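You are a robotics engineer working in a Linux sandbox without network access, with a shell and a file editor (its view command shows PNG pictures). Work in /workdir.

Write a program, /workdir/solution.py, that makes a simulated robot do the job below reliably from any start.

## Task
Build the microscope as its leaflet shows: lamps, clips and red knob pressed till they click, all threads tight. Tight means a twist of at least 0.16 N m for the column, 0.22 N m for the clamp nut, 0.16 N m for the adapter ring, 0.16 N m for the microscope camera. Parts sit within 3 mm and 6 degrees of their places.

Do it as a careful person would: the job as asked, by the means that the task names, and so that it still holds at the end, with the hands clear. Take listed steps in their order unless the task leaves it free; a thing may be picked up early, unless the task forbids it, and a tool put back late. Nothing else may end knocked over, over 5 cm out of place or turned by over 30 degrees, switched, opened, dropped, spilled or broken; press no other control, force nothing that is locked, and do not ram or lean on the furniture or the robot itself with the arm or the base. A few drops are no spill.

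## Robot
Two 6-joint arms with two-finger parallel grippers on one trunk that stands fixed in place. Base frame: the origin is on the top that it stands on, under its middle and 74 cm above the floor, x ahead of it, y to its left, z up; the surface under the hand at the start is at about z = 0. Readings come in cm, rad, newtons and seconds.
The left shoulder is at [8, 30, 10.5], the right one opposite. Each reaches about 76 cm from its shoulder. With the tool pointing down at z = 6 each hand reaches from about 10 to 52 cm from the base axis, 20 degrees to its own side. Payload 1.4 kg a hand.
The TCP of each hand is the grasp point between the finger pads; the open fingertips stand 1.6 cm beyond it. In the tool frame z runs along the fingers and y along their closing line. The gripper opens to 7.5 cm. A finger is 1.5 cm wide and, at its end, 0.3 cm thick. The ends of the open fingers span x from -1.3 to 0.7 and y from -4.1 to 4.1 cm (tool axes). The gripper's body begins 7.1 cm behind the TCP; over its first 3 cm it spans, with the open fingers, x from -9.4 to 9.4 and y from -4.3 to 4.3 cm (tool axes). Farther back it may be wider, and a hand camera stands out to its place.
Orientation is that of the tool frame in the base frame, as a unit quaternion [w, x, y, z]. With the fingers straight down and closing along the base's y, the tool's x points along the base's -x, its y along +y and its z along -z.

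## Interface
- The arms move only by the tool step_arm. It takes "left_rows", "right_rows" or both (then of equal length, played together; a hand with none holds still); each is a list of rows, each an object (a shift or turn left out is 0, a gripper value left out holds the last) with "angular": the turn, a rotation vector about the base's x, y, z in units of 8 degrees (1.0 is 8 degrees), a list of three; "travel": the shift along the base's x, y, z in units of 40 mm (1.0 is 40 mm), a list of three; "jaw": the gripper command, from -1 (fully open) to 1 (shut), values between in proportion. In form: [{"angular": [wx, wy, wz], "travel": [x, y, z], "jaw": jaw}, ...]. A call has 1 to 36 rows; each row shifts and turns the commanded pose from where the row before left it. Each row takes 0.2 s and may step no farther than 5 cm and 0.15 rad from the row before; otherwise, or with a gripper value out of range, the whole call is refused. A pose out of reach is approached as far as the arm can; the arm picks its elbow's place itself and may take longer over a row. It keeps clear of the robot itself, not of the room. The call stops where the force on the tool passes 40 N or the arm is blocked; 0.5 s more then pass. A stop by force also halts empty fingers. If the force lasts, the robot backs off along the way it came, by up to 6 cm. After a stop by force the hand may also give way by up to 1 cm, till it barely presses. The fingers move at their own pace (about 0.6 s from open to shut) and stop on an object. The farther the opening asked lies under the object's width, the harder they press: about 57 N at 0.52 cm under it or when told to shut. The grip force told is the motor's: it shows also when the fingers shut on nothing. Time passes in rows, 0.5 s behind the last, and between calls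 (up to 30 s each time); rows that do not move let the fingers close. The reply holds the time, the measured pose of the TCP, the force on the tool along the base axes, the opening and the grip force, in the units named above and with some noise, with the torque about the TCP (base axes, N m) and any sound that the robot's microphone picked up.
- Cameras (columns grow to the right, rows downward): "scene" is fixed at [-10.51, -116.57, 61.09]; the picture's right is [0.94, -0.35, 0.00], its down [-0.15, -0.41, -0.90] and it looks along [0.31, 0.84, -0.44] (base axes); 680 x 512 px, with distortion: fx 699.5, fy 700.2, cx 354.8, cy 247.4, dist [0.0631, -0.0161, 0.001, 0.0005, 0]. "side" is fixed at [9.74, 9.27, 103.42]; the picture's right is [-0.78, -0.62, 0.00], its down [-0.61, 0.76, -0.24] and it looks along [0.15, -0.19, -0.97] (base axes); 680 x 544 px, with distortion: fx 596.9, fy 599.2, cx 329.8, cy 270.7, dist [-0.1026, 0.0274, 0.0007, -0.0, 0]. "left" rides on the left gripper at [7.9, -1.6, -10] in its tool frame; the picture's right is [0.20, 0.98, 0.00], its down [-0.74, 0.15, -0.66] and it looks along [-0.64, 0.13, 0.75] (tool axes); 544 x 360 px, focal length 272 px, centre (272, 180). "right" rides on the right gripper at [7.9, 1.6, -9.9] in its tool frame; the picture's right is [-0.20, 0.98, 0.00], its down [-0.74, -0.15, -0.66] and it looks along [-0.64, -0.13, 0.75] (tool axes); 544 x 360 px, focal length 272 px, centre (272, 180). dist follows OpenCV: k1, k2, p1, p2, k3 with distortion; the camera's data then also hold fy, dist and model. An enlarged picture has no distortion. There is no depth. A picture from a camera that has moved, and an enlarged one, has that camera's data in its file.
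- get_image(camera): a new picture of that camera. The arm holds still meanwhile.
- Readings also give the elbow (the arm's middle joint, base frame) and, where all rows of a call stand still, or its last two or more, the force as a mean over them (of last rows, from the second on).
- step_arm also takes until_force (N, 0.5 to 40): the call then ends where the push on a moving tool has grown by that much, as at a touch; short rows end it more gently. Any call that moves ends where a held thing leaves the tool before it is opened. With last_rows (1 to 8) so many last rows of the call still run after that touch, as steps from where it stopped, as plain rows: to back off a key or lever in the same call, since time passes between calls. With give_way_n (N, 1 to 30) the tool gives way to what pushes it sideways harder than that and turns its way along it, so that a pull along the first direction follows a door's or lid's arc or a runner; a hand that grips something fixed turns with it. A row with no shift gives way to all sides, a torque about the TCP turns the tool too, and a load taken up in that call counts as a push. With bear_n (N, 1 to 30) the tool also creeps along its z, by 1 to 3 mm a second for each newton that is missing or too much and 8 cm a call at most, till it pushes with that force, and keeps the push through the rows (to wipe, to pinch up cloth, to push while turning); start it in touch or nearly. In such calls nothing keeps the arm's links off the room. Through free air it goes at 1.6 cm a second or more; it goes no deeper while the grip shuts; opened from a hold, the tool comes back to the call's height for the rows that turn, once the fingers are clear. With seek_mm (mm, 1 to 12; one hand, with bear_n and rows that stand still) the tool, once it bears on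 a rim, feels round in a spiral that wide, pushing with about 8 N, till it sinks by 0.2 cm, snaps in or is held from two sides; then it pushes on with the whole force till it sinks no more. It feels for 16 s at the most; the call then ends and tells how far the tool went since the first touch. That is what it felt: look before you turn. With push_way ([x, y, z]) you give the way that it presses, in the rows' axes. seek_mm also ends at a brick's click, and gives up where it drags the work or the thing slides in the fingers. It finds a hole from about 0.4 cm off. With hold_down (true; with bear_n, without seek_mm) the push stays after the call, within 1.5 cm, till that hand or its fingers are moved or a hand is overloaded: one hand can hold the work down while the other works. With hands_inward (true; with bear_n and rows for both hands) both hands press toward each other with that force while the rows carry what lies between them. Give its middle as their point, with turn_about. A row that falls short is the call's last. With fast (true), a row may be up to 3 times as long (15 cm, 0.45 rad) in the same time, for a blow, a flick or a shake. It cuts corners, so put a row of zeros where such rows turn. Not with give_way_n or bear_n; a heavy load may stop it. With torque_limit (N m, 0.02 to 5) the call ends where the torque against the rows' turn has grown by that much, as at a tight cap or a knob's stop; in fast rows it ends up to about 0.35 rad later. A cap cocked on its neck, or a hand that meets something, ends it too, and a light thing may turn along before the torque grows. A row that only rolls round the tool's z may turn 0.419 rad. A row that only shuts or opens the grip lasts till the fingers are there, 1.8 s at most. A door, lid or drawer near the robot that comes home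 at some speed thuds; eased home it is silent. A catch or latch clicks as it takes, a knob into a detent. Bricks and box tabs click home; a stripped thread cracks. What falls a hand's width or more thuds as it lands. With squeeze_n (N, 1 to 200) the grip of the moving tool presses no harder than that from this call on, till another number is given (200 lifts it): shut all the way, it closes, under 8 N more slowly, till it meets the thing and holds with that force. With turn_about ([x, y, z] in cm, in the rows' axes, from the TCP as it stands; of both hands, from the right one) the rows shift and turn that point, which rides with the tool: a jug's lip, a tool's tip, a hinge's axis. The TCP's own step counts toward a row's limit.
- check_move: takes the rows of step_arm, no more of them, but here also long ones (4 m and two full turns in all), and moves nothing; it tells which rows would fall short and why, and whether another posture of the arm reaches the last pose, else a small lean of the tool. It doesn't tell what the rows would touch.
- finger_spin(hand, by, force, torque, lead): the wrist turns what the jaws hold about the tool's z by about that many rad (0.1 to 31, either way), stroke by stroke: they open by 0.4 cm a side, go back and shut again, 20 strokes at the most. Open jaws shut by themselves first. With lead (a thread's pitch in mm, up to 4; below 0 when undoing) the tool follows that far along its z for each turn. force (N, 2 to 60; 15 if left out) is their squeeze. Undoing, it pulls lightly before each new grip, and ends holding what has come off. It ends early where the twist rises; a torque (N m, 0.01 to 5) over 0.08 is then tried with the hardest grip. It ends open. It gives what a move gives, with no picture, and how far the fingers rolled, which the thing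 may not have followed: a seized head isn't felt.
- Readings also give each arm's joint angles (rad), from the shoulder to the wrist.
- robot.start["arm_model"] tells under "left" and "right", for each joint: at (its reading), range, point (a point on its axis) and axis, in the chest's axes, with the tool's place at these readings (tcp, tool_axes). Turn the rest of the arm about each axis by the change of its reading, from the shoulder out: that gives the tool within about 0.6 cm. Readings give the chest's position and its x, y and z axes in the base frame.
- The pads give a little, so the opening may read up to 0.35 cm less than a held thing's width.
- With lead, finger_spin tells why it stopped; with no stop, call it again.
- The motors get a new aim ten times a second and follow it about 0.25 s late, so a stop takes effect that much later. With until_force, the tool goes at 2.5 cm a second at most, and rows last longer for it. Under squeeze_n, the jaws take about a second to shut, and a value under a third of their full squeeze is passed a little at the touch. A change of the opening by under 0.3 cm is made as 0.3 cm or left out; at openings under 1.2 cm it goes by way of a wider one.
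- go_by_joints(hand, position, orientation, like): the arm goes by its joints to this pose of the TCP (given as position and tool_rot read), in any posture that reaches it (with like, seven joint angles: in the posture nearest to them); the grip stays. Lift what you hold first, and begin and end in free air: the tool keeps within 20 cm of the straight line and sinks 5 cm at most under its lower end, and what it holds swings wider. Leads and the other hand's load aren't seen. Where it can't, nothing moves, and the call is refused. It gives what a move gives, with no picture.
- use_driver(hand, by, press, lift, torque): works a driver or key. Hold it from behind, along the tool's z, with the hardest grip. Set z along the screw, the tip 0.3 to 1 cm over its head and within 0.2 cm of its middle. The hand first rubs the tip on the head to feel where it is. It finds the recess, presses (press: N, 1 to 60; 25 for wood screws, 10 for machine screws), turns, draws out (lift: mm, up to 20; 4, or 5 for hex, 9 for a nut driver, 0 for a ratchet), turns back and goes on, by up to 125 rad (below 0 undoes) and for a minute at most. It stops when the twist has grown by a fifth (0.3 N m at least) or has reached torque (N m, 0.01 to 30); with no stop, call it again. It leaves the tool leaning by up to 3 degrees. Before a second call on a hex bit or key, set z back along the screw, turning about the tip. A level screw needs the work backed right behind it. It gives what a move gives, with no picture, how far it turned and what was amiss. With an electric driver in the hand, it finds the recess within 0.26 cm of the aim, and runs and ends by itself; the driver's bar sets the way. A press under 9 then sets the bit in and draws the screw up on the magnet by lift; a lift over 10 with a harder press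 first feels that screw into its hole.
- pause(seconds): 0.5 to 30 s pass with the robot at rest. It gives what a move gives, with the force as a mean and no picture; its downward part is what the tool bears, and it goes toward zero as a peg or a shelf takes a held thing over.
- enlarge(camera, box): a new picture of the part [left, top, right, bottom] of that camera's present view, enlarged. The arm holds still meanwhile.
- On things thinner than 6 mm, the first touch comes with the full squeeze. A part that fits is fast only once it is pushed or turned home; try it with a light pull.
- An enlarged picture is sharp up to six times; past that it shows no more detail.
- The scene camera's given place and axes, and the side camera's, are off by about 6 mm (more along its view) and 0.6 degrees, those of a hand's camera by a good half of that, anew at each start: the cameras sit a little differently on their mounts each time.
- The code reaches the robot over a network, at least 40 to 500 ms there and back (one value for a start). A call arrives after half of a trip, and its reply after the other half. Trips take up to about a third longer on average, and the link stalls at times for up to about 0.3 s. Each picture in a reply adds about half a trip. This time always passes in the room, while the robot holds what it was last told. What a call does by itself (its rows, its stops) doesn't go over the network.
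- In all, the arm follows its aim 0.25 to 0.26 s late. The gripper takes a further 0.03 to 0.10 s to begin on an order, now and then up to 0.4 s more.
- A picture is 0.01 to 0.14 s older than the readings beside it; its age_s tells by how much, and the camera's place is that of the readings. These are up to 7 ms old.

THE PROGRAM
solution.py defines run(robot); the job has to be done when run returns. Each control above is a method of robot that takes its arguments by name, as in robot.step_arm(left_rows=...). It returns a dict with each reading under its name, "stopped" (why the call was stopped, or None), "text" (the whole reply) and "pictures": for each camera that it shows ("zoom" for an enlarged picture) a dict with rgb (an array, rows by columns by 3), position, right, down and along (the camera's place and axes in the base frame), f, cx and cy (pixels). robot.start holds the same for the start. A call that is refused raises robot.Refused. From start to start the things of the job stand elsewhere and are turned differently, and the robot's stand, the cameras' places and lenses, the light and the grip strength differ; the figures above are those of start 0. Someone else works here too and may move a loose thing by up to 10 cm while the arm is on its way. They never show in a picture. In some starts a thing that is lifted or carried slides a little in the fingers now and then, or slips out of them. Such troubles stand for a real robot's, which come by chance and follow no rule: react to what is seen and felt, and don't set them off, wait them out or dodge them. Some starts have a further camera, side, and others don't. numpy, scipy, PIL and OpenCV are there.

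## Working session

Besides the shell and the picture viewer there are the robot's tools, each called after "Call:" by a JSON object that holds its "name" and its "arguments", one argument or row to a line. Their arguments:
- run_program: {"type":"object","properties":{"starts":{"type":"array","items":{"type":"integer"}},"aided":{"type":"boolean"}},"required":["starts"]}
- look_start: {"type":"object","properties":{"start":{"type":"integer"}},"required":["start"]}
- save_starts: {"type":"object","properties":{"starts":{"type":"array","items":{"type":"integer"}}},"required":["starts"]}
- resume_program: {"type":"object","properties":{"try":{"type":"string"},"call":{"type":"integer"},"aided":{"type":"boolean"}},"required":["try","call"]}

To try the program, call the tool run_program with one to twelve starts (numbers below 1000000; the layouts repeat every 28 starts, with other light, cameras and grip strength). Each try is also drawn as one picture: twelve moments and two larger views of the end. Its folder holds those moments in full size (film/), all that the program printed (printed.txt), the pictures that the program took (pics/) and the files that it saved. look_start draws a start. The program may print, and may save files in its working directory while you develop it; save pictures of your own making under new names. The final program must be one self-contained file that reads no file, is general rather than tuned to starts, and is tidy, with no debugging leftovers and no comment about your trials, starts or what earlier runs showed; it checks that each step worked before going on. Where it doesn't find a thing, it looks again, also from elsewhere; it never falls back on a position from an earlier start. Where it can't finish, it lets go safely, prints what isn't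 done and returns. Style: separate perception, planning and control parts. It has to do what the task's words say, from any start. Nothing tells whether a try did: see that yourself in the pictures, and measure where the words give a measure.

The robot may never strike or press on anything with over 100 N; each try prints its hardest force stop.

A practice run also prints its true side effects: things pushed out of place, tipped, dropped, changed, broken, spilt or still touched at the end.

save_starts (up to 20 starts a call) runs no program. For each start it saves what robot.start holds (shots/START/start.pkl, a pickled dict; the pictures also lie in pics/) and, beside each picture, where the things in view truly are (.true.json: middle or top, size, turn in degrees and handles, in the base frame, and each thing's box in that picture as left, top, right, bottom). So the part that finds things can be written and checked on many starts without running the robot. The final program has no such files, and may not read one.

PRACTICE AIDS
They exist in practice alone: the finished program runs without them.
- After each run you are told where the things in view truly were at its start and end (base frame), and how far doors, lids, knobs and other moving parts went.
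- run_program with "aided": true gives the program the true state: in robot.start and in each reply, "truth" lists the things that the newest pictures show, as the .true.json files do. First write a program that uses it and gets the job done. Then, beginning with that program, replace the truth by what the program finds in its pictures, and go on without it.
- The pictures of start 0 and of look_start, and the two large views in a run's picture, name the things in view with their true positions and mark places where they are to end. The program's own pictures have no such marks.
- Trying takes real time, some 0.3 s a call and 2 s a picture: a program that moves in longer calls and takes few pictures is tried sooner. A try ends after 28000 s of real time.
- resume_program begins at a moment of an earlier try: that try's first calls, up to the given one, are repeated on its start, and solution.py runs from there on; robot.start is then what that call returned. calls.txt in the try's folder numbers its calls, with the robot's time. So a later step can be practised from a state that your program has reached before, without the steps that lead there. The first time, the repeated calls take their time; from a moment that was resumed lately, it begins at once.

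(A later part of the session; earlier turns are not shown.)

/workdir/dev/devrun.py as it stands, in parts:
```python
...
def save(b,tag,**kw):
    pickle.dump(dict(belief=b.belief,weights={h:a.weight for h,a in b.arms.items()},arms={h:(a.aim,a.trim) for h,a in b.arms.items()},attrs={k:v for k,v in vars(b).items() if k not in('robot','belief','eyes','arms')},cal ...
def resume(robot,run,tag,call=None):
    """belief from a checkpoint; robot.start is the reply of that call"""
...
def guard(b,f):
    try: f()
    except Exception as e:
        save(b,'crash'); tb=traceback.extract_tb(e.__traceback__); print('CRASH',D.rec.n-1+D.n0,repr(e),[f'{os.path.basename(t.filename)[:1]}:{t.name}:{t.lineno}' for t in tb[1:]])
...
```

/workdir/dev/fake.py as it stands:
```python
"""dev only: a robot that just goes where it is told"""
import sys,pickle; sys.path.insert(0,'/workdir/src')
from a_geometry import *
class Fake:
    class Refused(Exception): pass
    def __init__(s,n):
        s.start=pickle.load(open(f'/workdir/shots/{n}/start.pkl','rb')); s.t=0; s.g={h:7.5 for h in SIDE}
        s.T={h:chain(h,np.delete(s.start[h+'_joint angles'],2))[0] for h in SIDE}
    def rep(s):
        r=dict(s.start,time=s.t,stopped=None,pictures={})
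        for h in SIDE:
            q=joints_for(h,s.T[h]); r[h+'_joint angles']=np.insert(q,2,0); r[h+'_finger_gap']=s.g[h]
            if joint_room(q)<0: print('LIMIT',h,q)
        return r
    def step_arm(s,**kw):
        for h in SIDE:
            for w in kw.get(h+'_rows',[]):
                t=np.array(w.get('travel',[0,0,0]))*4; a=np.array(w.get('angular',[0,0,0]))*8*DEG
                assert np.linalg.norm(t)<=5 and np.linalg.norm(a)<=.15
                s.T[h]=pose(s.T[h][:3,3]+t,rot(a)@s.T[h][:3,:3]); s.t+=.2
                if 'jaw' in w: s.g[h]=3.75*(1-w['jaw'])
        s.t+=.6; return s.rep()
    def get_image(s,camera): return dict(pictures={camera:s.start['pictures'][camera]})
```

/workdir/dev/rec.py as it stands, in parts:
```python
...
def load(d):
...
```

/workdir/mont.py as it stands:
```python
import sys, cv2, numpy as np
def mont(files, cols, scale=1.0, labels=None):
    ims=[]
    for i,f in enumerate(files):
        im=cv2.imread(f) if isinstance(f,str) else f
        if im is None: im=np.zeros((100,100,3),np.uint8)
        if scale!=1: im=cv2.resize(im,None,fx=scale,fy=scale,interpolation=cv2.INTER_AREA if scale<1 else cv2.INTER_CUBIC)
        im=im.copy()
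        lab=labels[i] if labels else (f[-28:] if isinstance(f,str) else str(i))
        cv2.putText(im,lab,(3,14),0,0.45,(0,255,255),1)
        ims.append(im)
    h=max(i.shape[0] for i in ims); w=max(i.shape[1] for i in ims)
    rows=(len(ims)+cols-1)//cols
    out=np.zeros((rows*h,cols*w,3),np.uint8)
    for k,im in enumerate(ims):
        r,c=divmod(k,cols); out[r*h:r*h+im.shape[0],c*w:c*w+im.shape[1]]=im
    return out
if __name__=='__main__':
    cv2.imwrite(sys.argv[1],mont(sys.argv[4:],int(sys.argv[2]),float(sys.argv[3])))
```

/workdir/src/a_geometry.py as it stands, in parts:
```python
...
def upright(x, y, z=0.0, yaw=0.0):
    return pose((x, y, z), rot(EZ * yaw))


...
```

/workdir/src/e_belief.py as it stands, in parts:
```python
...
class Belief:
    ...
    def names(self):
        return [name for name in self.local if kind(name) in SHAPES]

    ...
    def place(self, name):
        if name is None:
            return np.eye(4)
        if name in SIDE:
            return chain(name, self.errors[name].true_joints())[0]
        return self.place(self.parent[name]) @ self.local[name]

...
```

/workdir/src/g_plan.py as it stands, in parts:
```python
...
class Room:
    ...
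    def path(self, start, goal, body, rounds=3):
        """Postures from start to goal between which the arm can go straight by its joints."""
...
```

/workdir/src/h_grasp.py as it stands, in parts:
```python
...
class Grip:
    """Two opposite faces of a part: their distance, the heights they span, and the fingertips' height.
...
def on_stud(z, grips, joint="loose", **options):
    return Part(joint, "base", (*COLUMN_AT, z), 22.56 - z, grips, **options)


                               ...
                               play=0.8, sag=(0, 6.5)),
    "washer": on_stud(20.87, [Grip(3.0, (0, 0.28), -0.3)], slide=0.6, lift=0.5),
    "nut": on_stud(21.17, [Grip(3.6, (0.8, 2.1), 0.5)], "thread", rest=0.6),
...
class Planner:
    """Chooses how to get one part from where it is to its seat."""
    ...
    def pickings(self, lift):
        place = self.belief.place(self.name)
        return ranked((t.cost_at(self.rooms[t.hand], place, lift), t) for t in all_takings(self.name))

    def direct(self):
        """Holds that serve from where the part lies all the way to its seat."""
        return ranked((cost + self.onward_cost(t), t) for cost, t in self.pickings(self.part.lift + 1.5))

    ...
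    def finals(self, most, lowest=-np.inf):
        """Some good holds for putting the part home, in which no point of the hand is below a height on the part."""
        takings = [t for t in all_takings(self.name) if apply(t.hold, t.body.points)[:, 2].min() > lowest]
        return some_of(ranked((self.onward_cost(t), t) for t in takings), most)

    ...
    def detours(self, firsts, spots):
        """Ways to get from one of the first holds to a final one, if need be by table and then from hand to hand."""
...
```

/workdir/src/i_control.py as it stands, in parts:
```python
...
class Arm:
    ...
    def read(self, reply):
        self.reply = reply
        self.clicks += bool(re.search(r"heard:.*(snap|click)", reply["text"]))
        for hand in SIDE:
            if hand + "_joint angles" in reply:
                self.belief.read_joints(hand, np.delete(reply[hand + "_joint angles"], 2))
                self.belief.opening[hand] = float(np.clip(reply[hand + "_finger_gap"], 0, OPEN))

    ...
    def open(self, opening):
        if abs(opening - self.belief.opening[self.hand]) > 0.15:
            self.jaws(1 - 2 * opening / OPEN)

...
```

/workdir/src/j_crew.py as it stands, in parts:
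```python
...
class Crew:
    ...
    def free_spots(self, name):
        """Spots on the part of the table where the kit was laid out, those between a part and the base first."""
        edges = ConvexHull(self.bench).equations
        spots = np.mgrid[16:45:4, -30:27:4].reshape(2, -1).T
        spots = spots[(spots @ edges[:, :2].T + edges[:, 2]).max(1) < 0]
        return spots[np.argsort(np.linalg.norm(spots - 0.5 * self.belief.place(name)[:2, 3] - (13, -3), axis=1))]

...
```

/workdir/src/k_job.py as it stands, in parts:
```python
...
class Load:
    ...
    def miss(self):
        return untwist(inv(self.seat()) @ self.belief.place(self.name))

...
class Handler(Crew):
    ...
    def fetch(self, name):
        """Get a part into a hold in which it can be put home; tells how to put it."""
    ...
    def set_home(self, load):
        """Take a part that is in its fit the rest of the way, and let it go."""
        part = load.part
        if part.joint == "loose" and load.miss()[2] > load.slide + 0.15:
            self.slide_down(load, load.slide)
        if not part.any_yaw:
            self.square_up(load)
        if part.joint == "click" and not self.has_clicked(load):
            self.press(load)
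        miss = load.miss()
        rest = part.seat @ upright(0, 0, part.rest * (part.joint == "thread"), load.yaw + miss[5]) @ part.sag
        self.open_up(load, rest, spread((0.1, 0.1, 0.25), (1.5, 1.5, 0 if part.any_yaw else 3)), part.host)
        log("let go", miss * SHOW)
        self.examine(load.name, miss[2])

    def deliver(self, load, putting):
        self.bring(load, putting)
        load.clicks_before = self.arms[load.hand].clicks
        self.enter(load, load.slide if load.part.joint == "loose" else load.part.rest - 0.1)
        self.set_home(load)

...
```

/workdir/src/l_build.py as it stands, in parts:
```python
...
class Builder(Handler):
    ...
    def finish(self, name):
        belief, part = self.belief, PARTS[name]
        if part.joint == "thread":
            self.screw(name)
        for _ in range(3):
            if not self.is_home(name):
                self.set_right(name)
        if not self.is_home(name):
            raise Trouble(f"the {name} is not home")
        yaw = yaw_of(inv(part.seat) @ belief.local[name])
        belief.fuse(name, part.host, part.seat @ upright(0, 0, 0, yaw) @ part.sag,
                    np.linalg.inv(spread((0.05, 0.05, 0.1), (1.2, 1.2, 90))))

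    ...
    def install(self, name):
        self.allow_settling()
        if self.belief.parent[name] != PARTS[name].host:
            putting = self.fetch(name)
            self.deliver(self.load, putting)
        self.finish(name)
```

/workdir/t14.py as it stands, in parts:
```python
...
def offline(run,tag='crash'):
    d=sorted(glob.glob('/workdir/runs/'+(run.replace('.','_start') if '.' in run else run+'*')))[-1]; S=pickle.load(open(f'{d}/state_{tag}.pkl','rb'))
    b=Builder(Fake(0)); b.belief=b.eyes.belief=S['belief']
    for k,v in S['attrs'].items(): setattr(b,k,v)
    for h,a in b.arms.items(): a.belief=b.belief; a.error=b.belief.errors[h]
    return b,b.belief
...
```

```bash
cd /workdir && cat src/g_plan.py dev/devrun.py
```

```text
from f_find import *

# =====================================================================================
# Planning, part 1: clearance, paths and viewpoints.  Joints and poses are the true ones.
# =====================================================================================

JOINT_LEVER = np.array([42.0, 42.0, 34.0, 22.0, 18.0, 10.0])
JOINT_MARGIN = 0.05


class Trouble(Exception):
    """A step that did not come off."""


class NoWay(Trouble):
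    """A move that can't be planned."""


@lru_cache(1)
def keep_out():
    """Points that fence off the robot's mast, the leaflets at the back and the bench to the left."""
    up, along = np.mgrid[0:30:0.9, -34:60:0.9].reshape(2, -1)
    leaflets = np.c_[np.where(along < 34, 51.0, 47.0) + 0.6 * up, along, up][(along < 15) | (along > 34)]
    others = Shape(box((13, 60), (37, 62), (0, 3.5), BLACK), box((50.5, 60), (14, 37), (0, 5), BLACK), *MAST.solids)
    return np.vstack([leaflets, others.skin(0.9)])


class Body:
    """Balls that stand for a hand and what it holds, bunched for a quick first test."""

    def __init__(self, points, radii):
        self.points, self.radii = points, np.broadcast_to(radii, len(points))
        self.bunch = np.unique(np.floor(points / 4), axis=0, return_inverse=True)[1].ravel()
        members = [self.bunch == i for i in range(self.bunch.max() + 1)]
        self.middles = np.array([points[m].mean(0) for m in members])
        self.reaches = np.array([(np.linalg.norm(points[m] - middle, axis=1) + self.radii[m]).max()
                                 for m, middle in zip(members, self.middles)])

    def holding(self, shape, place):
        skin = apply(place, shape.skin(0.5))
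        return Body(np.vstack([self.points, skin]), np.r_[self.radii, np.full(len(skin), 0.05)])


@lru_cache(64)
def hand_body(hand, opening):
    fingers = fingers_shape(opening)
    tips, roots = fingers.skin(0.4), fingers.skin(0.9)
    groups = [(tips[tips[:, 2] > -1.0], 0.03), (roots[roots[:, 2] <= -1.0], 0.15),
              (palm_shape(opening).skin(1.3), 0.3), (camera_shape(hand).skin(1.0), 0.2)]
    return Body(np.vstack([p for p, _ in groups]), np.concatenate([np.full(len(p), r) for p, r in groups]))


def segment_distance(points, a, b):
    s = np.clip((points - a) @ (b - a) / ((b - a) @ (b - a)), 0, 1)
    return np.linalg.norm(points - a - s[:, None] * (b - a), axis=1)


class Room:
    """All that one arm has to keep clear of."""

    def __init__(self, belief, hand, leave_out=(), extra=(), other_arm=True, swept=(), apart=1.5):
        self.belief, self.hand = belief, hand
        things = belief.things([*leave_out, *belief.held(hand)])
        points = [keep_out(), *[apply(place, shape.skin(0.3 if shape.reach < 11 else 0.4)) for shape, place in things],
                  *[apply(place, shape.skin(0.9)) for shape, place in extra]]
        self.trees = [(cKDTree(np.vstack(points), balanced_tree=False, compact_nodes=False), 0.0)]
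        if other_arm:
            points = [apply(place, shape.skin(1.3)) for shape, place in [*belief.arm_things(OTHER[hand]), *swept]]
            self.trees.append((cKDTree(np.vstack(points), balanced_tree=False, compact_nodes=False), apart))

    def body(self, opening=None):
        """The hand as it is now, with what it holds."""
        belief = self.belief
        body = hand_body(self.hand, round(belief.opening[self.hand] if opening is None else opening, 1))
        for name in belief.held(self.hand):
            body = body.holding(shape_of(name), inv(belief.place(self.hand)) @ belief.place(name))
        return body

    def reach(self, tool, margin=JOINT_MARGIN):
        """Joints for a tool pose, or None where the arm doesn't get there with some joint travel to spare."""
        q = joints_for(self.hand, tool)
        if joint_room(q) < 0 or joint_room(self.belief.errors[self.hand].read_joints(q)) < margin:
            return None
        return q

    def clearance(self, q, body, limit=3.0):
        tool, joints = skeleton(self.hand, q)
        middles, points = apply(tool, body.middles), apply(tool, body.points)
        own = np.minimum(segment_distance(middles, joints[0], joints[1]) - 4.6,
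                         segment_distance(middles, joints[1], joints[2]) - 3.8) - 0.6 * body.reaches
        links = np.vstack([np.linspace(joints[1], joints[2], 8)[2:], np.linspace(joints[2], joints[3], 9)[1:],
                           np.linspace(joints[4], joints[5], 3)])
        lens = apply(tool, camera_stalk(self.hand)[1:])
        least = min(limit, own.min(), segment_distance(lens, joints[2], joints[3])[0] - 4.6, (points[:, 2] - body.radii).min())
        for tree, apart in self.trees:
            def distances(spots, radii):
                return tree.query(spots, distance_upper_bound=max(least + apart, 0) + np.max(radii))[0] - radii - apart

            near = (distances(middles, body.reaches) < least)[body.bunch]
            least = min(least, distances(links, LINK_RADIUS).min())
            if near.any():
                least = min(least, distances(points[near], body.radii[near]).min())
        return least

    def sweep(self, a, b, body):
        """How far any point of the hand goes, about, between two postures."""
        corners = body.middles[thinned(len(body.middles), 12)]
        tracks = np.array([apply(chain(self.hand, q)[0], corners) for q in np.linspace(a, b, 3)])
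        return np.linalg.norm(np.diff(tracks, axis=0), axis=2).sum(0).max() * 1.1 + 1e-3

    def path(self, start, goal, body, rounds=3):
        """Postures from start to goal between which the arm can go straight by its joints."""
        for wanted, count in ((2.2, 120), (1.6, 250), (1.0, 500))[:rounds]:
            route = Route(self, body, start, goal, wanted).search(count)
            if route:
                return route
        raise NoWay(f"no free path for the {self.hand} arm")


class Route:
    """A search from both ends for a way that keeps a wanted clearance, less only where the ends force it to."""

    def __init__(self, room, body, start, goal, wanted):
        self.room, self.body, self.start, self.goal, self.wanted = room, body, start, goal, wanted
        self.ends = [(q, room.clearance(q, body) - 0.15) for q in (start, goal)]
        self.random = np.random.default_rng(0)

    def spare(self, q):
        need = min(self.wanted, *[clear + 0.08 * effort(q, end) for end, clear in self.ends])
        return self.room.clearance(q, self.body, self.wanted + 2.5) - need

    def advance(self, a, b):
        """b if the arm gets there from a, or else a posture on the way there."""
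        length, s, safe = self.room.sweep(a, b, self.body), 0.0, 0.0
        while s < 1:
            spare = self.spare(a + s * (b - a))
            if spare < 0:
                return a + 0.7 * safe * (b - a)
            s, safe = s + (spare + 0.25 * self.wanted) / length, s
        return b

    def waypoints(self, count):
        """Postures to route through: the ends raised or drawn back, and random ones round the direct way."""
        tools = [chain(self.room.hand, q)[0] for q in (self.start, self.goal)]
        found = [self.room.reach(shifted(tool, far * (-tool[:3, 2] if back else EZ)))
                 for far in (2.5, 6) for back in (False, True) for tool in tools]
        for _ in range(count):
            s, wide = np.clip(self.random.uniform(-0.3, 1.3), 0, 1), self.random.uniform(0.1, 1.3)
            aside = wide * self.random.normal((0, -0.25, -0.1, -0.1, 0, 0), (0.2, 0.3, 0.3, 0.3, 0.25, 0.3))
            found.append(np.clip(self.start + s * (self.goal - self.start) + aside, JOINT_LOW + 0.12, JOINT_HIGH - 0.12))
        return (q for q in found if q is not None and knuckle_out(self.room.hand, q) > 7 and self.spare(q) > 0.2)

    def search(self, count):
        if self.advance(self.start, self.goal) is self.goal:
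            return [self.start, self.goal]
        trees = [[self.start]], [[self.goal]]
        for target in self.waypoints(count):
            branches = []
            for tree in trees:
                branch = min(tree, key=lambda way: effort(way[-1], target))
                branches.append(branch + [self.advance(branch[-1], target)])
                if effort(*branches[-1][-2:]) > 1:
                    tree.append(branches[-1])
            if all(branch[-1] is target for branch in branches):
                return self.shortened(branches[0] + branches[1][-2::-1])
        return None

    def shortened(self, way):
        for _ in range(12):
            i = 0
            while i < len(way) - 2:
                j = next(j for j in range(len(way) - 1, i, -1) if j == i + 1 or self.advance(way[i], way[j]) is way[j])
                way, i = way[:i + 1] + way[j:], i + 1
            if len(way) > 2:
                k = self.random.integers(1, len(way) - 1)
                nearer = way[k] + 0.3 * (way[k - 1] + self.random.uniform() * (way[k + 1] - way[k - 1]) - way[k])
                if self.advance(way[k - 1], nearer) is nearer and self.advance(nearer, way[k + 1]) is way[k + 1]:
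                    way = way[:k] + [nearer] + way[k + 1:]
        return way


def knuckle_out(hand, q):
    _, joints, axes = chain(hand, q)
    return (joints[4] - joints[0]) @ np.cross(axes[1], EZ)


def effort(a, b):
    return np.linalg.norm((a - b) * JOINT_LEVER)


def viewpoints(room, points, distance, dislike, things=()):
    """Unlike postures from which a hand's camera sees some points, the best first.

    dislike rates the directions from the points to the eye."""
    belief, hand, target = room.belief, room.hand, np.mean(points, axis=0)
    now, mount, body = belief.errors[hand].true_joints(), belief.local[hand + " eye"], room.body()
    options = []
    for heading in np.arange(0, 360, 15) * DEG:
        for lean in np.arange(-50, 71, 10) * DEG:
            turn = tool_turn(heading, lean)
            for column in (0, -0.55, 0.55):
                ray = unit((column, -0.3, 1))
                way = -turn @ mount[:3, :3] @ ray
                rating = dislike(way)
                for far in (0.85, 1, 1.2, 1.5, 1.9) if rating < 9 else ():
                    q = joints_for(hand, pose(target - turn @ apply(mount, ray * far * distance), turn))
                    if joint_room(q) > 0.12:
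                        options.append((rating + 2 * abs(far - 1) + abs(column) + effort(q, now) / 60, q))
    ready, given = [], []
    for cost, q in sorted(options, key=lambda option: option[0]) + [(np.inf, None)]:
        while ready and ready[0][0] <= cost:
            best = ready.pop(0)[1]
            if all(effort(best, old) > 22 for old in given):
                given.append(best)
                yield best
        if q is not None and knuckle_out(hand, q) > 8 and room.clearance(q, body) > 2.0:
            hidden = 1 - share_seen(apply(chain(hand, q)[0], mount[:3, 3]), np.array(points), things)
            ready = sorted(ready + [(cost + 4 * hidden, q)], key=lambda option: option[0])
"""dev only: logging, overlays, checkpoints"""
import sys,os,time,pickle,traceback; sys.path[:0]=['/workdir/dev','/workdir/src']
from rec import Rec
from l_build import *
np.set_printoptions(suppress=True,precision=2,linewidth=200)
class D: pass
def log(*w):
    D.f.write(f'{D.rec.n-1+D.n0} '+' '.join('%.2f'%x if isinstance(x,float) else str(x) for x in w)+'\n'); D.f.flush()
def overlay(eyes,view,name,fit):
    view.dev=getattr(view,'dev',[]); sh=shape_of(name)
    o=Outline(view,sh,fit.place,eyes.belief.things([name]),300) if fit.count else None
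    if o is not None and len(o.points):
        px=view.project(apply(fit.place,o.points)); D.rec.note(n=view.n,name=name,camera=view.camera,place=fit.place,share=fit.share,tools={h:(eyes.belief.place(h+" fingers"),eyes.belief.opening[h]) for h in SIDE},px=px.astype(np.float32),ok=np.abs(o.match(px,2*fit.tolerance))<fit.tolerance)
def start(robot,n0=0):
    D.rec=Rec(robot); D.f=open('log.txt','w'); D.t0=time.time(); D.n0=n0
    for m in list(sys.modules.values()):
        if getattr(m,'__file__',None) and '/workdir/src/' in m.__file__: m.log=log
    om,ov=Eyes.measure,Eyes.view
    def view(s,*a):
        v=ov(s,*a); v.n=D.rec.n-1; return v
    def measure(s,v,name,*a,**k):
        f=om(s,v,name,*a,**k)
        if f.count: log('   fit',v.hand[0],name,f.count,'%.2f/%.1f'%(f.share,f.surprise),'' if f.sound else 'BAD'); overlay(s,v,name,f)
        return f
    Eyes.view,Eyes.measure=view,measure
    return D.rec
def save(b,tag,**kw):
    pickle.dump(dict(belief=b.belief,weights={h:a.weight for h,a in b.arms.items()},arms={h:(a.aim,a.trim) for h,a in b.arms.items()},attrs={k:v for k,v in vars(b).items() if k not in('robot','belief','eyes','arms')},call=D.rec.n-1+D.n0,**kw),open(f'state_{tag}.pkl','wb')); log('SAVED',tag,'wall %d cpu %d'%(time.time()-D.t0,time.process_time()))
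def resume(robot,run,tag,call=None):
    """belief from a checkpoint; robot.start is the reply of that call"""
    import glob
    d=sorted(glob.glob('/workdir/runs/'+(run.replace('.','_start') if '.' in run else run+'*')))[-1]
    S=pickle.load(open(f'{d}/state_{tag}.pkl','rb')); S['call']=call or S['call']; open('n0','w').write(str(S['call']))
    robot=start(robot,S['call']); b=Builder(robot,S['belief'])
    for k,v in S.get('attrs',{}).items(): setattr(b,k,v)
    for h,(aim,trim) in S.get('arms',{}).items(): b.arms[h].aim,b.arms[h].trim=aim,trim
    for h,w in S.get('weights',{}).items(): b.arms[h].weight=w
    if b.load:
        l=b.load; old=l.grip; l.part=PARTS[l.name]; l.grip=l.planned.grip=min(l.part.grips,key=lambda g:abs(g.width-old.width)+abs(g.tip-old.tip)+np.abs(np.subtract(g.at,old.at)).sum())
    return robot,b,b.belief,S
def heard(r): return [l for l in r['text'].split('\n') if not l.startswith(('left_','right_','time','chest','left joints','right joints','stops so'))]
def guard(b,f):
    try: f()
    except Exception as e:
        save(b,'crash'); tb=traceback.extract_tb(e.__traceback__); print('CRASH',D.rec.n-1+D.n0,repr(e),[f'{os.path.basename(t.filename)[:1]}:{t.name}:{t.lineno}' for t in tb[1:]])
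def replay_aims(b,run,call):
    """bring the arms' aims from the checkpoint that `run` began with up to its call `call`"""
    import glob; from rec import load
    d=sorted(glob.glob('/workdir/runs/'+(run.replace('.','_start') if '.' in run else run+'*')))[-1]; n0=int(open(d+'/n0').read()); open('n0','w').write(str(call)); D.n0=call
    for n,name,kw,r in load(d):
        if name!='step_arm' or n+n0>call: continue
        for h,a in b.arms.items():
            for w in kw.get(h+'_rows',[]): a.aim=pose(a.aim[:3,3]+4*np.array(w.get('travel',[0,0,0])),rot(np.array(w.get('angular',[0,0,0]))*8*DEG)@a.aim[:3,:3])
            if r['stopped'] and h+'_rows' in kw: a.aim=chain(h,np.delete(r[h+'_joint angles'],2))[0]
```

```bash
cd /workdir && python dev/st.py 29 -n 6; ls runs/029_start1/*.pkl; cat dev/st.py dev/lg.py; cat src/b_solids.py | head -120
```

```text
029_start1 last: focus arm 775 {'DETOUR': 1, 'wiggled': 3, 'REDO': 5}
     760 lowered .00 [-.11 .33 .3 1.53 .86 .62] [-2.1 .3 .8]
     762 squaring [-.12 .28 .3 1.33 1.02 .6 ]
     770 squaring [-.16 .33 .25 1.87 1.43 .16]
     773 let go [-.16 .33 .25 1.87 1.43 .16] snap
     775 END screen bracket [-.1 -.1 .43 -.03 5.03 1.35]
     775 SAVED crash
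029_start2 last: survey 67 {'wiggled': 3}
     59 aligned [-.12 -.05 1.39 .07 .41 -.01]
     63 aligned [ . -.07 1.52 .16 -.04 -.01]
     64 lowered .14 [ .02 -.03 .74 .16 -.04 .04] [ .9 -1.5 1.9]
     65 nudged [-.01 -.05 .63 .02 -.42 .02] [-1.72 2.95 2.55]
     66 wiggled [-.03 -.04 .67 -.03 -.06 .07] [-.7 -1.3 3.5]
     67 SAVED crash
029_start3 last: focus arm 595 {'REDO': 2}
     583 squaring [-.02 .02 .09 -.33 -.22 . ]
     586 let go [-.02 .02 .09 -.33 -.22 . ] snap
     588 END focus arm [ .04 .12 .02 1.33 -.44 .18]
     588 SAVED focus arm
     590 TAKE screen bracket left 7.00 36.00 .25 (0, 0)
     595 SAVED crash
029_start4 last: plate 203 {'REDO': 3}
     195 push 20 [-2.4 -.24 18.36] [ .11 -.1 -.34 -.83 -.45 -1.34] None
     196 push 24 [-1.12 .64 22.59] [ .08 -.19 -.42 -1.04 -.31 -1.29] None
     197 push 28 [-.97 .17 25.38] [ .16 -.39 -.8 -1.63 -.66 -1.24] None
     201 let go [ .04 -.01 -.14 -.45 .15 -1.49]
     203 END clip 1 [-.01 .02 -.03 .67 -1.05 -.43]
     203 SAVED crash
runs/029_start1/rec.pkl
runs/029_start1/state_clip 1.pkl
runs/029_start1/state_clip 2.pkl
runs/029_start1/state_collar.pkl
runs/029_start1/state_column.pkl
runs/029_start1/state_crash.pkl
runs/029_start1/state_focus arm.pkl
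runs/029_start1/state_knob.pkl
runs/029_start1/state_lamp 1.pkl
runs/029_start1/state_lamp 2.pkl
runs/029_start1/state_lamp bracket.pkl
runs/029_start1/state_plate.pkl
runs/029_start1/state_ring light.pkl
runs/029_start1/state_spacer.pkl
runs/029_start1/state_survey.pkl
"""python dev/st.py FIRST [LAST] [-n N]: where each run got to"""
import sys,glob,re,os
A=sys.argv[1:]; N=0
if '-n' in A: i=A.index('-n'); N=int(A[i+1]); del A[i:i+2]
for d in sorted(glob.glob('/workdir/runs/*')):
    k=int(os.path.basename(d).split('_')[0])
    if not int(A[0])<=k<=int(A[1] if len(A)>1 else 1e6) or not os.path.exists(d+'/log.txt'): continue
    L=[l for l in open(d+'/log.txt') if ' fit ' not in l]
    saved=[l.split("SAVED")[1].strip() for l in L if 'SAVED' in l and 'crash' not in l]
    print(os.path.basename(d),'last:',saved[-1] if saved else '-',L[-1].split()[0] if L else '',
          {w:sum(w in l for l in L) for w in ('TROUBLE','DETOUR','wiggled','REDO') if any(w in l for l in L)})
    for l in [l for l in L if 'TROUBLE' in l][:6]+(L[-N:] if N else []): print('    ',re.sub(r'(?<![\d.])(-?)0\.',r'\1.',' '.join(l.split()))[:200])
"""python dev/lg.py RUN[_startS] [from to] [-a|-q] [-g REGEX]: log with fits folded (only doubtful ones unless -a)"""
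import sys,glob,re
V=sys.argv[1:]; G=None
if '-g' in V: i=V.index('-g'); G=V[i+1]; del V[i:i+2]
def rundir(r): return sorted(glob.glob('/workdir/runs/'+(r.replace('.','_start') if '.' in r else r+'*')))[-1]
d=rundir(V[0]); A=[a for a in V[1:] if a[0]!='-']
a,b=(int(A[0]),int(A[1])) if A else (0,1e9); buf=''
for l in open(d+'/log.txt'):
    w=l.split()
    if not w[0].isdigit() or not a<=int(w[0])<=b or G and not re.search(G,l): continue
    if w[1]=='fit':
        if '-a' in V or 'BAD' in l and '-q' not in V: buf+=' | '+w[0]+' '.join(w[2:]).replace('BAD','X')
    else:
        if buf: print('  ',buf[:500]); buf=''
        print(re.sub(r'(?<![\d.])(-?)0\.',r'\1.',' '.join(w))[:260])
if buf: print('  ',buf[:500])
from a_geometry import *

# =====================================================================================
# Solids: what parts and hands are made of.  Each can be hit by rays, tells its
# distance from points, and lists the edges that an eye at some place would see.
# =====================================================================================

BLACK, SLATE, WHITE, STEEL = (58, 58, 58), (78, 80, 84), (222, 217, 203), (178, 180, 178)
RED, BLUE, BRASS, WOOD = (205, 70, 55), (50, 120, 200), (200, 160, 50), (178, 152, 122)


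class Solid:
    def moved(self, place):
        twin = copy(self)
        twin.frame, twin.middle = place @ self.frame, apply(place, self.middle)
        return twin


class Lathe(Solid):
    """A turned solid.  Its profile (r, z) runs outward, up and inward again."""

    def __init__(self, profile, colour, at=(0, 0, 0), turn=None, paint=None):
        self.frame = pose(at, turn)
        self.profile = p = np.array(profile, float)
        self.start, self.step = p[:-1], np.diff(p, axis=0)
        self.normal = unit(self.step[:, ::-1] * (1, -1))
        self.colour = np.array([(paint or {}).get(i, colour) for i in range(len(p) - 1)], float)
        low, high = p[:, 1].min(), p[:, 1].max()
        self.middle = apply(self.frame, (0, 0, (low + high) / 2))
        self.reach = np.hypot(p[:, 0].max(), (high - low) / 2)

    def hit(self, eye, rays):
        """Length along each ray to the surface, and the normal and colour there."""
        r0, z0 = self.start.T[:, :, None]
        dr, dz = self.step.T[:, :, None]
        dz = np.where(np.abs(dz) < 1e-3, 1e-3, dz)
        slope = dr / dz
        level = r0 + slope * (eye[2] - z0)
        a = rays[:, 0] ** 2 + rays[:, 1] ** 2 - (slope * rays[:, 2]) ** 2
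        b = rays[:, :2] @ eye[:2] - level * slope * rays[:, 2]
        c = eye[0] ** 2 + eye[1] ** 2 - level ** 2
        with np.errstate(invalid="ignore", divide="ignore"):
            root = np.sqrt(b * b - a * c)
            t = np.stack([(-b - root) / a, (-b + root) / a])
            s = (eye[2] + t * rays[:, 2] - z0) / dz
            t = np.where((s >= 0) & (s <= 1) & (t > 0), t, np.inf).min(0)
        face, t = t.argmin(0), t.min(0)
        outward = unit((eye + np.where(np.isfinite(t), t, 0)[:, None] * rays)[:, :2])
        return t, np.c_[outward * self.normal[face, :1], self.normal[face, 1]], self.colour[face]

    def distance(self, points):
        p = np.c_[np.hypot(points[:, 0], points[:, 1]), points[:, 2]][:, None] - self.start
        s = np.clip((p * self.step).sum(2) / (self.step ** 2).sum(1), 0, 1)
        d = np.linalg.norm(p - s[..., None] * self.step, axis=2).min(1)
        with np.errstate(invalid="ignore", divide="ignore"):
            s = p[..., 1] / self.step[:, 1]
            crossings = ((p[..., 1] > 0) != (p[..., 1] > self.step[:, 1])) & (s * self.step[:, 0] > p[..., 0])
        return np.where(crossings.sum(1) % 2 == 1, -d, d)

    def edges(self, eye, spacing):
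        """Points on rims and outlines, and the edges' directions there."""
        points, tangents = [], []
        for r, z in np.unique(self.profile[self.profile[:, 0] > 0.05], axis=0):
            count = int(np.clip(2 * np.pi * r / spacing, 8, 400))
            a = (np.arange(count) + 0.5) * 2 * np.pi / count
            points.append(np.c_[r * np.cos(a), r * np.sin(a), np.full(count, z)])
            tangents.append(np.c_[-np.sin(a), np.cos(a), np.zeros(count)])
        away, bearing = np.hypot(eye[0], eye[1]), np.arctan2(eye[1], eye[0])
        for (r, z), (dr, dz), (nr, nz) in zip(self.start, self.step, self.normal):
            c = (r - nz / nr * (eye[2] - z)) / (away + 1e-9) if nr > 0.2 else 2.0
            count = int(round(np.hypot(dr, dz) / spacing))
            if abs(c) < 1 and count:
                s = (np.arange(count) + 0.5) / count
                for a in (bearing - np.arccos(c), bearing + np.arccos(c)):
                    out = np.array([np.cos(a), np.sin(a), 0])
                    points.append(np.outer(r + s * dr, out) + np.outer(z + s * dz, EZ))
                    tangents.append(np.tile(unit(dr * out + dz * EZ), (count, 1)))
        return np.vstack(points), np.vstack(tangents)

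    def skin(self, spacing):
        """Points all over the surface."""
        points = []
        for start, step in zip(self.start, self.step):
            for s in np.linspace(0, 1, 2 + int(np.hypot(*step) / spacing)):
                r, z = start + s * step
                a = np.linspace(0, 2 * np.pi, 1 + int(np.ceil(2 * np.pi * r / spacing)), endpoint=False)
                points.append(np.c_[r * np.cos(a), r * np.sin(a), np.full(len(a), z)])
        return np.vstack(points)


class Hull(Solid):
    """A convex solid with flat faces."""

    def __init__(self, corners, colour):
        self.frame = np.eye(4)
        self.corners = corners = np.array(corners, float)
        hull = ConvexHull(corners)
        self.triangles = corners[hull.simplices]
        self.planes = np.unique(hull.equations.round(6), axis=0)
        self.colour = np.array(colour, float)
        self.middle = (corners.min(0) + corners.max(0)) / 2
        self.reach = np.linalg.norm(corners - self.middle, axis=1).max()
        normals = hull.equations[:, :3]
        self.lines = [(*corners[np.delete(hull.simplices[i], k)], normals[i], normals[j])
                      for i, beside in enumerate(hull.neighbors) for k, j in enumerate(beside)
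                      if j > i and normals[i] @ normals[j] < 0.99999]

    def hit(self, eye, rays):
        slope = self.planes[:, :3] @ rays.T
        t = -(self.planes @ np.r_[eye, 1])[:, None] / np.where(np.abs(slope) < 1e-12, 1e-12, slope)
        enter = np.where(slope <= -1e-12, t, -np.inf)
        face, enter, leave = enter.argmax(0), enter.max(0), np.where(slope > -1e-12, t, np.inf).min(0)
        return (np.where((enter < leave) & (enter > 0), enter, np.inf), self.planes[face, :3],
                np.tile(self.colour, (len(rays), 1)))

    def distance(self, points):
        return (points @ self.planes[:, :3].T + self.planes[:, 3]).max(1)

    def edges(self, eye, spacing):
        points, tangents = [np.zeros((0, 3))], [np.zeros((0, 3))]
```

```bash
cd /workdir && cat > solution.py <<'EOF'
import sys; sys.path.insert(0,'/workdir/dev')
from devrun import *
def run(robot):
    robot,b,B,S=resume(robot,'029.1','focus arm')
    def main():
        for k in ('screen bracket','washer'):
            b.install(k); save(b,k)
        p=b.fetch('nut'); b.deliver(b.load,p); save(b,'nut on')
    guard(b,main)
EOF
python - <<'EOF'
import pickle,sys
sys.path[:0]=['/workdir/dev','/workdir/src']
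from l_build import *
S=pickle.load(open('runs/029_start1/state_focus arm.pkl','rb')); print(S['call'],S['attrs'].keys())
EOF
```

```text
634 dict_keys(['unseen', 'swept', 'busy', 'bench', 'load', 'clicked'])
```

Call:
{"name": "resume_program", "arguments": {
  "try": "029_start1",
  "call": 634
}}

```text
start 1: the program ran to its end; ended at 1109 s after 126 calls; force stops 0; side effects: none; picture: runs/030_start1/film.png
truly, at the start (base frame, cm): microscope base middle [32.2, -7.7, 2.0], turned -97.0 degrees; stage plate middle [32.0, -42.8, 1.8], turned -90.0 degrees; collar middle [24.8, 19.3, 0.6], turned -99.0 degrees; lamp bracket middle [27.2, 6.9, 1.0], turned -92.0 degrees; ring light middle [40.3, -25.1, 1.1], turned -68.0 degrees; spacer tube middle [30.3, 14.9, 2.3], turned -68.0 degrees; focus arm middle [26.5, -22.3, 2.0], turned -91.0 degrees; screen bracket middle [44.2, 16.5, 0.9], turned -97.0 degrees; brass washer middle [33.6, -34.6, 1.7], turned -90.0 degrees; zoom lens middle [31.7, 22.1, 4.8], turned -113.0 degrees; small monitor middle [47.4, -43.8, 4.4], turned -90.0 degrees; stage clip middle [40.4, -43.3, 1.9], turned -90.0 degrees; spot lamp middle [39.9, -33.6, 4.4], turned -90.0 degrees; stage clip middle [40.4, -47.8, 1.9], turned -90.0 degrees; spot lamp middle [39.9, -38.3, 4.4], turned -90.0 degrees; dimmer knob middle [38.0, 11.9, 0.9], turned -81.0 degrees
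truly, at the end (base frame, cm): microscope base middle [32.2, -7.7, 2.0], turned -97.0 degrees; stage plate middle [29.7, -7.3, 2.3], turned 36.0 degrees; collar middle [39.6, -8.5, 8.2], turned -162.0 degrees; lamp bracket middle [33.9, -7.8, 9.7], turned -98.0 degrees; ring light middle [29.7, -7.2, 10.0], turned -81.0 degrees; spacer tube middle [39.6, -8.5, 13.1], turned -141.0 degrees; focus arm middle [34.2, -7.9, 17.2], turned -96.0 degrees; screen bracket middle [38.6, -15.3, 19.6], turned -98.0 degrees; brass washer middle [39.6, -8.6, 21.3], turned -13.0 degrees; zoom lens middle [31.7, 22.1, 4.8], turned -113.0 degrees; small monitor middle [47.4, -43.8, 4.4], turned -90.0 degrees; stage clip middle [32.4, -5.5, 3.1], turned -96.0 degrees; spot lamp middle [35.9, -2.2, 5.6], turned -96.0 degrees; stage clip middle [31.9, -9.8, 3.1], turned -96.0 degrees; spot lamp middle [34.5, -13.8, 5.6], turned -97.0 degrees; dimmer knob middle [23.1, -12.5, 3.2], turned 159.0 degrees
CRASH 760 Trouble('the washer is not between the fingers as it should be') ['s:main:7', 'l:install:94', 'l:finish:76', 'l:set_right:64', 'k:grasp:86', 'k:close_on:82']
```

```bash
cd /workdir && python dev/lg.py 030; cat dev/ov.py; ls runs/030_start1/pics | tail -5
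```

```text
636 TAKE screen bracket left .00 36.00 .25 (0, 0)
642 at grasp [-.01 .02 -.04 -.01 -.29 .01]
643 width 3.16 3.40
    | 645l base 35 0.57/0.8 X | 645l screen bracket 163 0.51/1.4 X
645 in hand False [ . . -.18 .06 .01 .01] force [-.5 .1 -1.7]
645 DETOUR [40. 18. .] -90.00 None
    | 648l base 163 0.47/1.7 X | 648l lamp 1 23 0.99/0.5 X
648 remeasured left 1 [-26.78 -1.95 -16.59 .08 -.1 8.33]
652 aside [ .09 .17 .05 .23 -.1 -.18]
    | 656l base 74 0.58/2.1 X
659 TAKE screen bracket right 35.00 144.00 .25 (0, 0)
    | 660r lens 300 0.24/0.7 X | 660r nut 33 0.41/0.4 X
666 at grasp [-.03 -. -.05 .01 -.07 -.1 ]
667 width 3.16 3.40
669 in hand True [ .08 -.01 -.06 -.55 -.07 -.52] force [ 1.3 2.5 -1. ]
    | 671r nut 24 0.94/0.7 X
672 remeasured right 1 [-.4 -.22 3.93 -.52 . .39]
675 remeasured left 1 [-.34 -.31 3.93 -.79 .09 .39]
    | 681r column 25 0.44/0.2 X
684 aligned [-. -. 2. -.04 .07 .02]
685 lowered .69 [-.05 .01 .71 .03 .01 .06] [2.8 . .4]
686 lowered .00 [-.07 .02 .16 .16 .2 -.03] [2.2 .6 1.3]
    | 688r spacer 19 0.00/0.0 X
688 squaring [-.01 .05 .15 .24 .13 -.1 ]
691 let go [-.01 .05 .15 .24 .13 -.1 ]
    | 693r spacer 14 0.93/1.2 X
693 END screen bracket [-.07 .08 .14 .6 2.98 .05]
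693 SAVED screen bracket wall 68 cpu 12
694 TAKE washer right 35.00 72.00 -.30 (0, 0)
    | 695r washer 79 0.70/0.9 X
702 at grasp [-. -.08 .11 .13 -.01 .09]
703 width 2.65 3.00
705 in hand True [-. -.02 .09 -.31 -.17 .15] force [ .2 .7 -.8]
    | 707r column 42 0.69/0.3 X | 707r adapter 17 0.59/0.3 X | 707r nut 24 0.99/0.6 X
708 remeasured right 1 [ .09 -.35 2.6 -.44 -.09 -.74]
    | 710l focus arm 155 0.66/1.3 X | 710l washer 24 0.54/0.5 X
711 remeasured left 1 [ .14 -.28 2.61 -.04 -.04 -.61]
716 aligned [-.03 .06 2.18 .04 -.12 .05]
717 lowered .79 [-.01 .06 1.58 .63 -.8 .04] [ 1.1 -.1 2.6]
718 nudged [-.04 -.02 .98 -.07 -.12 -.02] [1.62 .52 3.48]
719 lowered .60 [-.05 .02 1.05 .3 -.4 .03] [-1. -.4 -.3]
720 nudged [-.06 -. .98 .35 -.51 .02] [.81 .26 3.17]
721 wiggled [ .07 .05 .65 -.04 -.13 .05] [-1. .3 1.3]
724 let go [ .07 .05 .65 -.04 -.13 .05]
    | 725r column 140 0.56/2.7 X | 725r washer 300 0.90/5.5 X | 727l column 12 0.08/0.1 X | 727l screen bracket 120 0.36/1.9 X | 727l lamp bracket 27 0.62/0.4 X | 727l plate 14 0.45/0.0 X | 728l column 97 0.56/1.3 X
728 END washer [.03 .01 .26 3.15 3.04 .08]
728 REDO washer
730 TAKE washer right 28.00 60.00 -.30 (0, 0)
    | 731r column 15 0.80/0.3 X | 731r spacer 13 1.00/0.9 X | 731r nut 21 0.99/0.5 X | 731r washer 52 0.62/0.7 X | 732r column 127 0.55/2.7 X | 734r focus arm 23 1.00/1.0 X
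736 at grasp [ . -.03 .08 .29 -.17 -.05]
737 width 3.16 3.00
    | 738r column 24 0.81/0.6 X | 738r screen bracket 300 0.66/1.1 X | 738r spacer 16 1.00/1.2 X | 739r screen bracket 210 0.60/1.3 X | 739r focus arm 18 1.00/0.7 X
739 remeasured right 1 [ .14 .1 .25 7.61 -.49 -.07]
    | 741l screen bracket 71 0.59/0.8 X | 741l spacer 13 0.77/0.5 X | 741l washer 12 0.42/0.2 X | 742l screen bracket 300 0.31/1.0 X
742 remeasured left 1 [ .03 -.04 .32 7.52 -.42 .07]
743 lowered .00 [ .02 .12 .14 1.5 -.05 -.03] [-1.5 -1.2 -.6]
746 let go [ .02 .12 .14 1.5 -.05 -.03]
    | 747l screen bracket 300 0.52/2.8 X | 748r column 132 0.49/2.4 X | 748l washer 95 0.44/1.1 X
748 END washer [.04 .05 .32 .75 5.09 .01]
748 REDO washer
750 TAKE washer right 28.00 72.00 -.30 (0, 0)
    | 751r column 16 0.62/0.1 X | 751r lens 109 0.68/0.4 X | 751r spacer 14 0.93/0.9 X | 751r washer 63 0.63/0.7 X | 754r focus arm 24 1.00/0.9 X
758 at grasp [ . .11 .04 -.14 -.1 -.01]
759 width 3.28 3.00
760 SAVED crash wall 194 cpu 22
"""python dev/ov.py RUN n n n : pictures with fit overlays -> v/a.png"""
import sys,glob; sys.path[:0]=['/workdir/dev','/workdir']
from rec import *
from mont import mont
d=sorted(glob.glob('/workdir/runs/'+(sys.argv[1].replace('.','_start') if '.' in sys.argv[1] else sys.argv[1]+'*')))[-1]; L=load(d); n0=int(open(d+'/log.txt').readline().split()[0]) if 0 else 0
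import os
if os.path.exists(d+'/n0'): n0=int(open(d+'/n0').read())
if os.path.exists('/workdir/v/a.png'): os.remove('/workdir/v/a.png')
P=sorted(e[0] for e in L if e[1] in('get_image','enlarge')); used=[]
ims=[]; labs=[]; plain='-p' in sys.argv
for n in [int(a)-n0 for a in sys.argv[2:] if a[0]!='-']:
    n=min([k for k in P if k not in used],key=lambda k:abs(k-n-.1)); used.append(n)
    im=cv2.imread(glob.glob(f'{d}/im/{n:04d}_*')[0]); im=(255*(im/255.)**.85).astype(np.uint8)
    for e in L:
        if e[1]=='note' and e[2].get('n')==n and not plain:
            for p,ok in zip(e[2]['px'],e[2]['ok']): cv2.circle(im,tuple((p*16).round().astype(int).tolist()),10,(0,255,0) if ok else (255,0,255),-1,cv2.LINE_AA,4)
    ims.append(im); labs.append(str(n+n0))
cv2.imwrite('/workdir/v/a.png',mont(ims,min(3,len(ims)) if len(ims)!=4 else 2,1 if len(ims)<3 else .8,labs))
806_right.png
807_zoom.json
807_zoom.png
809_zoom.json
809_zoom.png
```

```bash
cd /workdir && python dev/ov.py 030 725 728 747 748
```

```text
(no output)
```

View /workdir/v/a.png

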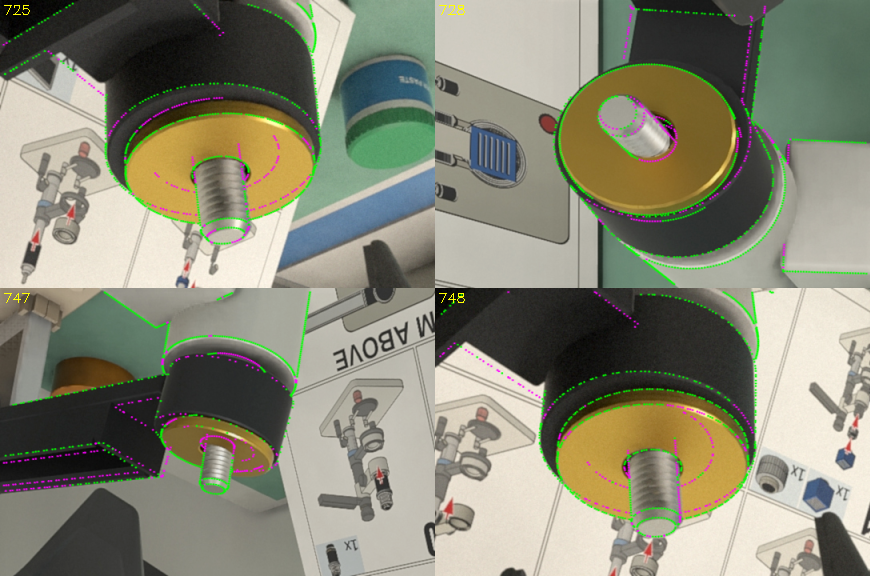

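```bash
cd /workdir && python - <<'EOF'
import re
def sub(f,a,b):
    s=open(f).read(); assert s.count(a)==1,(f,a,s.count(a)); open(f,'w').write(s.replace(a,b))
sub('src/h_grasp.py','''"washer": on_stud(20.87, [Grip(3.0, (0, 0.28), -0.3)], slide=0.6, lift=0.5),''','''"washer": on_stud(20.87, [Grip(3.0, (0, 0.28), -0.3)], slide=0.9, lift=0.5, sag=(0, 6.5)),''')
sub('src/k_job.py','''rest = part.seat @ upright(0, 0, part.rest * (part.joint == "thread"), load.yaw + miss[5]) @ part.sag''','''rest = part.seat @ part.sag @ upright(0, 0, part.rest * (part.joint == "thread"), load.yaw + miss[5])''')
sub('src/l_build.py','''part.seat @ upright(0, 0, 0, yaw) @ part.sag,''','''part.seat @ part.sag @ upright(0, 0, 0, yaw),''')
EOF
cat > /workdir/dev/sub.py <<'EOF'
def sub(f,a,b):
    import glob
    f=glob.glob('/workdir/src/'+f+'_*.py')[0] if len(f)==1 else f
    s=open(f).read(); assert s.count(a)==1,(f,a,s.count(a)); open(f,'w').write(s.replace(a,b))
EOF
```

```text
(no output)
```

Call:
{"name": "resume_program", "arguments": {
  "try": "029_start1",
  "call": 634
}}

```text
start 1: the program ran to its end; ended at 1059 s after 87 calls; force stops 0; side effects: none; picture: runs/031_start1/film.png
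truly, at the start (base frame, cm): microscope base middle [32.2, -7.7, 2.0], turned -97.0 degrees; stage plate middle [32.0, -42.8, 1.8], turned -90.0 degrees; collar middle [24.8, 19.3, 0.6], turned -99.0 degrees; lamp bracket middle [27.2, 6.9, 1.0], turned -92.0 degrees; ring light middle [40.3, -25.1, 1.1], turned -68.0 degrees; spacer tube middle [30.3, 14.9, 2.3], turned -68.0 degrees; focus arm middle [26.5, -22.3, 2.0], turned -91.0 degrees; screen bracket middle [44.2, 16.5, 0.9], turned -97.0 degrees; brass washer middle [33.6, -34.6, 1.7], turned -90.0 degrees; zoom lens middle [31.7, 22.1, 4.8], turned -113.0 degrees; small monitor middle [47.4, -43.8, 4.4], turned -90.0 degrees; stage clip middle [40.4, -43.3, 1.9], turned -90.0 degrees; spot lamp middle [39.9, -33.6, 4.4], turned -90.0 degrees; stage clip middle [40.4, -47.8, 1.9], turned -90.0 degrees; spot lamp middle [39.9, -38.3, 4.4], turned -90.0 degrees; dimmer knob middle [38.0, 11.9, 0.9], turned -81.0 degrees
truly, at the end (base frame, cm): microscope base middle [32.2, -7.7, 2.0], turned -97.0 degrees; stage plate middle [29.7, -7.3, 2.3], turned 36.0 degrees; collar middle [39.6, -8.5, 8.2], turned -162.0 degrees; lamp bracket middle [33.9, -7.7, 9.7], turned -98.0 degrees; ring light middle [29.7, -7.2, 9.9], turned -81.0 degrees; spacer tube middle [39.6, -8.5, 13.1], turned -141.0 degrees; focus arm middle [34.2, -7.9, 17.2], turned -96.0 degrees; screen bracket middle [38.8, -15.3, 19.7], turned -97.0 degrees; brass washer middle [39.6, -8.6, 21.3], turned -68.0 degrees; zoom lens middle [31.7, 22.1, 4.8], turned -113.0 degrees; small monitor middle [47.4, -43.8, 4.4], turned -90.0 degrees; stage clip middle [32.4, -5.5, 3.1], turned -96.0 degrees; spot lamp middle [35.9, -2.2, 5.6],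 turned -96.0 degrees; stage clip middle [31.9, -9.8, 3.1], turned -96.0 degrees; spot lamp middle [34.5, -13.8, 5.6], turned -97.0 degrees; dimmer knob middle [23.1, -12.5, 3.2], turned 159.0 degrees
CRASH 721 NoWay('no way to take the nut') ['s:main:8', 'k:fetch:143', 'k:pick_up:95', 'k:grasp:86', 'k:close_on:64', 'k:hover:59']
```

```bash
cd /workdir && python dev/lg.py 031 690 800 -q; cat t14.py; cat > t19.py <<'EOF'
from t14 import *
import time
b=offline('031','crash'); B=b.belief
for n in B.names(): print(n,B.parent[n],B.place(n)[:3,3].round(1))
t=time.time(); p=Planner(B,'nut'); d=p.direct(); print(len(d),time.time()-t)
pk=p.pickings(1.5); print('pickings',len(pk),[(t.hand,round(t.lean/DEG),round(t.heading/DEG)) for c,t in pk[:10]])
f=p.finals(90,0.13); print('finals',len(f),sorted({(t.hand,round(t.lean/DEG)) for c,t in f}))
f=p.finals(90); print('finals',len(f),sorted({(t.hand,round(t.lean/DEG)) for c,t in f}))
t=time.time(); dd=p.detours(pk,b.free_spots('nut')); print(len(dd),time.time()-t)
EOF
python t19.py
```

```text
692 let go [-.06 .07 .18 .54 .09 .04]
694 END screen bracket [-.04 .08 .05 .33 .29 .4 ]
694 SAVED screen bracket wall 69 cpu 12
695 TAKE washer right 35.00 72.00 -.30 (0, 0)
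701 at grasp [ .05 -.02 .04 .19 -.07 .05]
702 width 2.65 3.00
704 in hand True [ .02 .02 .1 -.83 .55 .18] force [ .4 .4 -.8]
707 remeasured right 1 [ .23 -.06 2.8 -.09 .78 .02]
710 remeasured left 1 [ .29 -.04 2.79 .01 .32 -.05]
714 aligned [ .05 . 1.97 -.14 .04 -.17]
715 lowered .90 [ .02 .08 1.17 .73 .17 -.17] [1.2 .6 4.5]
716 lowered .90 [ . .05 1.1 .62 .25 -.23] [.8 .4 .1]
719 let go [ . .05 1.1 .62 .25 -.23]
721 END washer [ .06 .07 .01 1.14 .52 -. ]
721 SAVED washer wall 109 cpu 17
721 SAVED crash wall 110 cpu 18
import sys,glob; sys.path.insert(0,'dev')
from devrun import *
from fake import Fake
def offline(run,tag='crash'):
    d=sorted(glob.glob('/workdir/runs/'+(run.replace('.','_start') if '.' in run else run+'*')))[-1]; S=pickle.load(open(f'{d}/state_{tag}.pkl','rb'))
    b=Builder(Fake(0)); b.belief=b.eyes.belief=S['belief']
    for k,v in S['attrs'].items(): setattr(b,k,v)
    for h,a in b.arms.items(): a.belief=b.belief; a.error=b.belief.errors[h]
    return b,b.belief
if __name__=='__main__':
    b,B=offline('026'); l=b.load; room=b.room('left'); body=room.body()
    place=upright(16,2,0,-60*DEG); q=joints_for('left',shifted(place@l.hold,3*EZ)); q0=b.arms['left'].joints
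    print(q0,q,room.clearance(q0,body),room.clearance(q,body),b.room('left',other_arm=False).clearance(q,body), b.arms['right'].tool[:3,3],knuckle_out('left',q))
    for s in np.linspace(0,1,11): print('%.1f'%room.clearance(q0+s*(q-q0),body),end=' ')
    print([(n,B.place(n)[:3,3].round()) for n in B.names() if B.parent[n] is None])
    t=time.time()
    try: print(len(room.path(q0,q,body)))
    except NoWay: print('no')
    print(time.time()-t)Traceback (most recent call last):
  File "/workdir/t19.py", line 3, in <module>
    b=offline('031','crash'); B=b.belief
                                ^^^^^^^^
AttributeError: 'tuple' object has no attribute 'belief'
```

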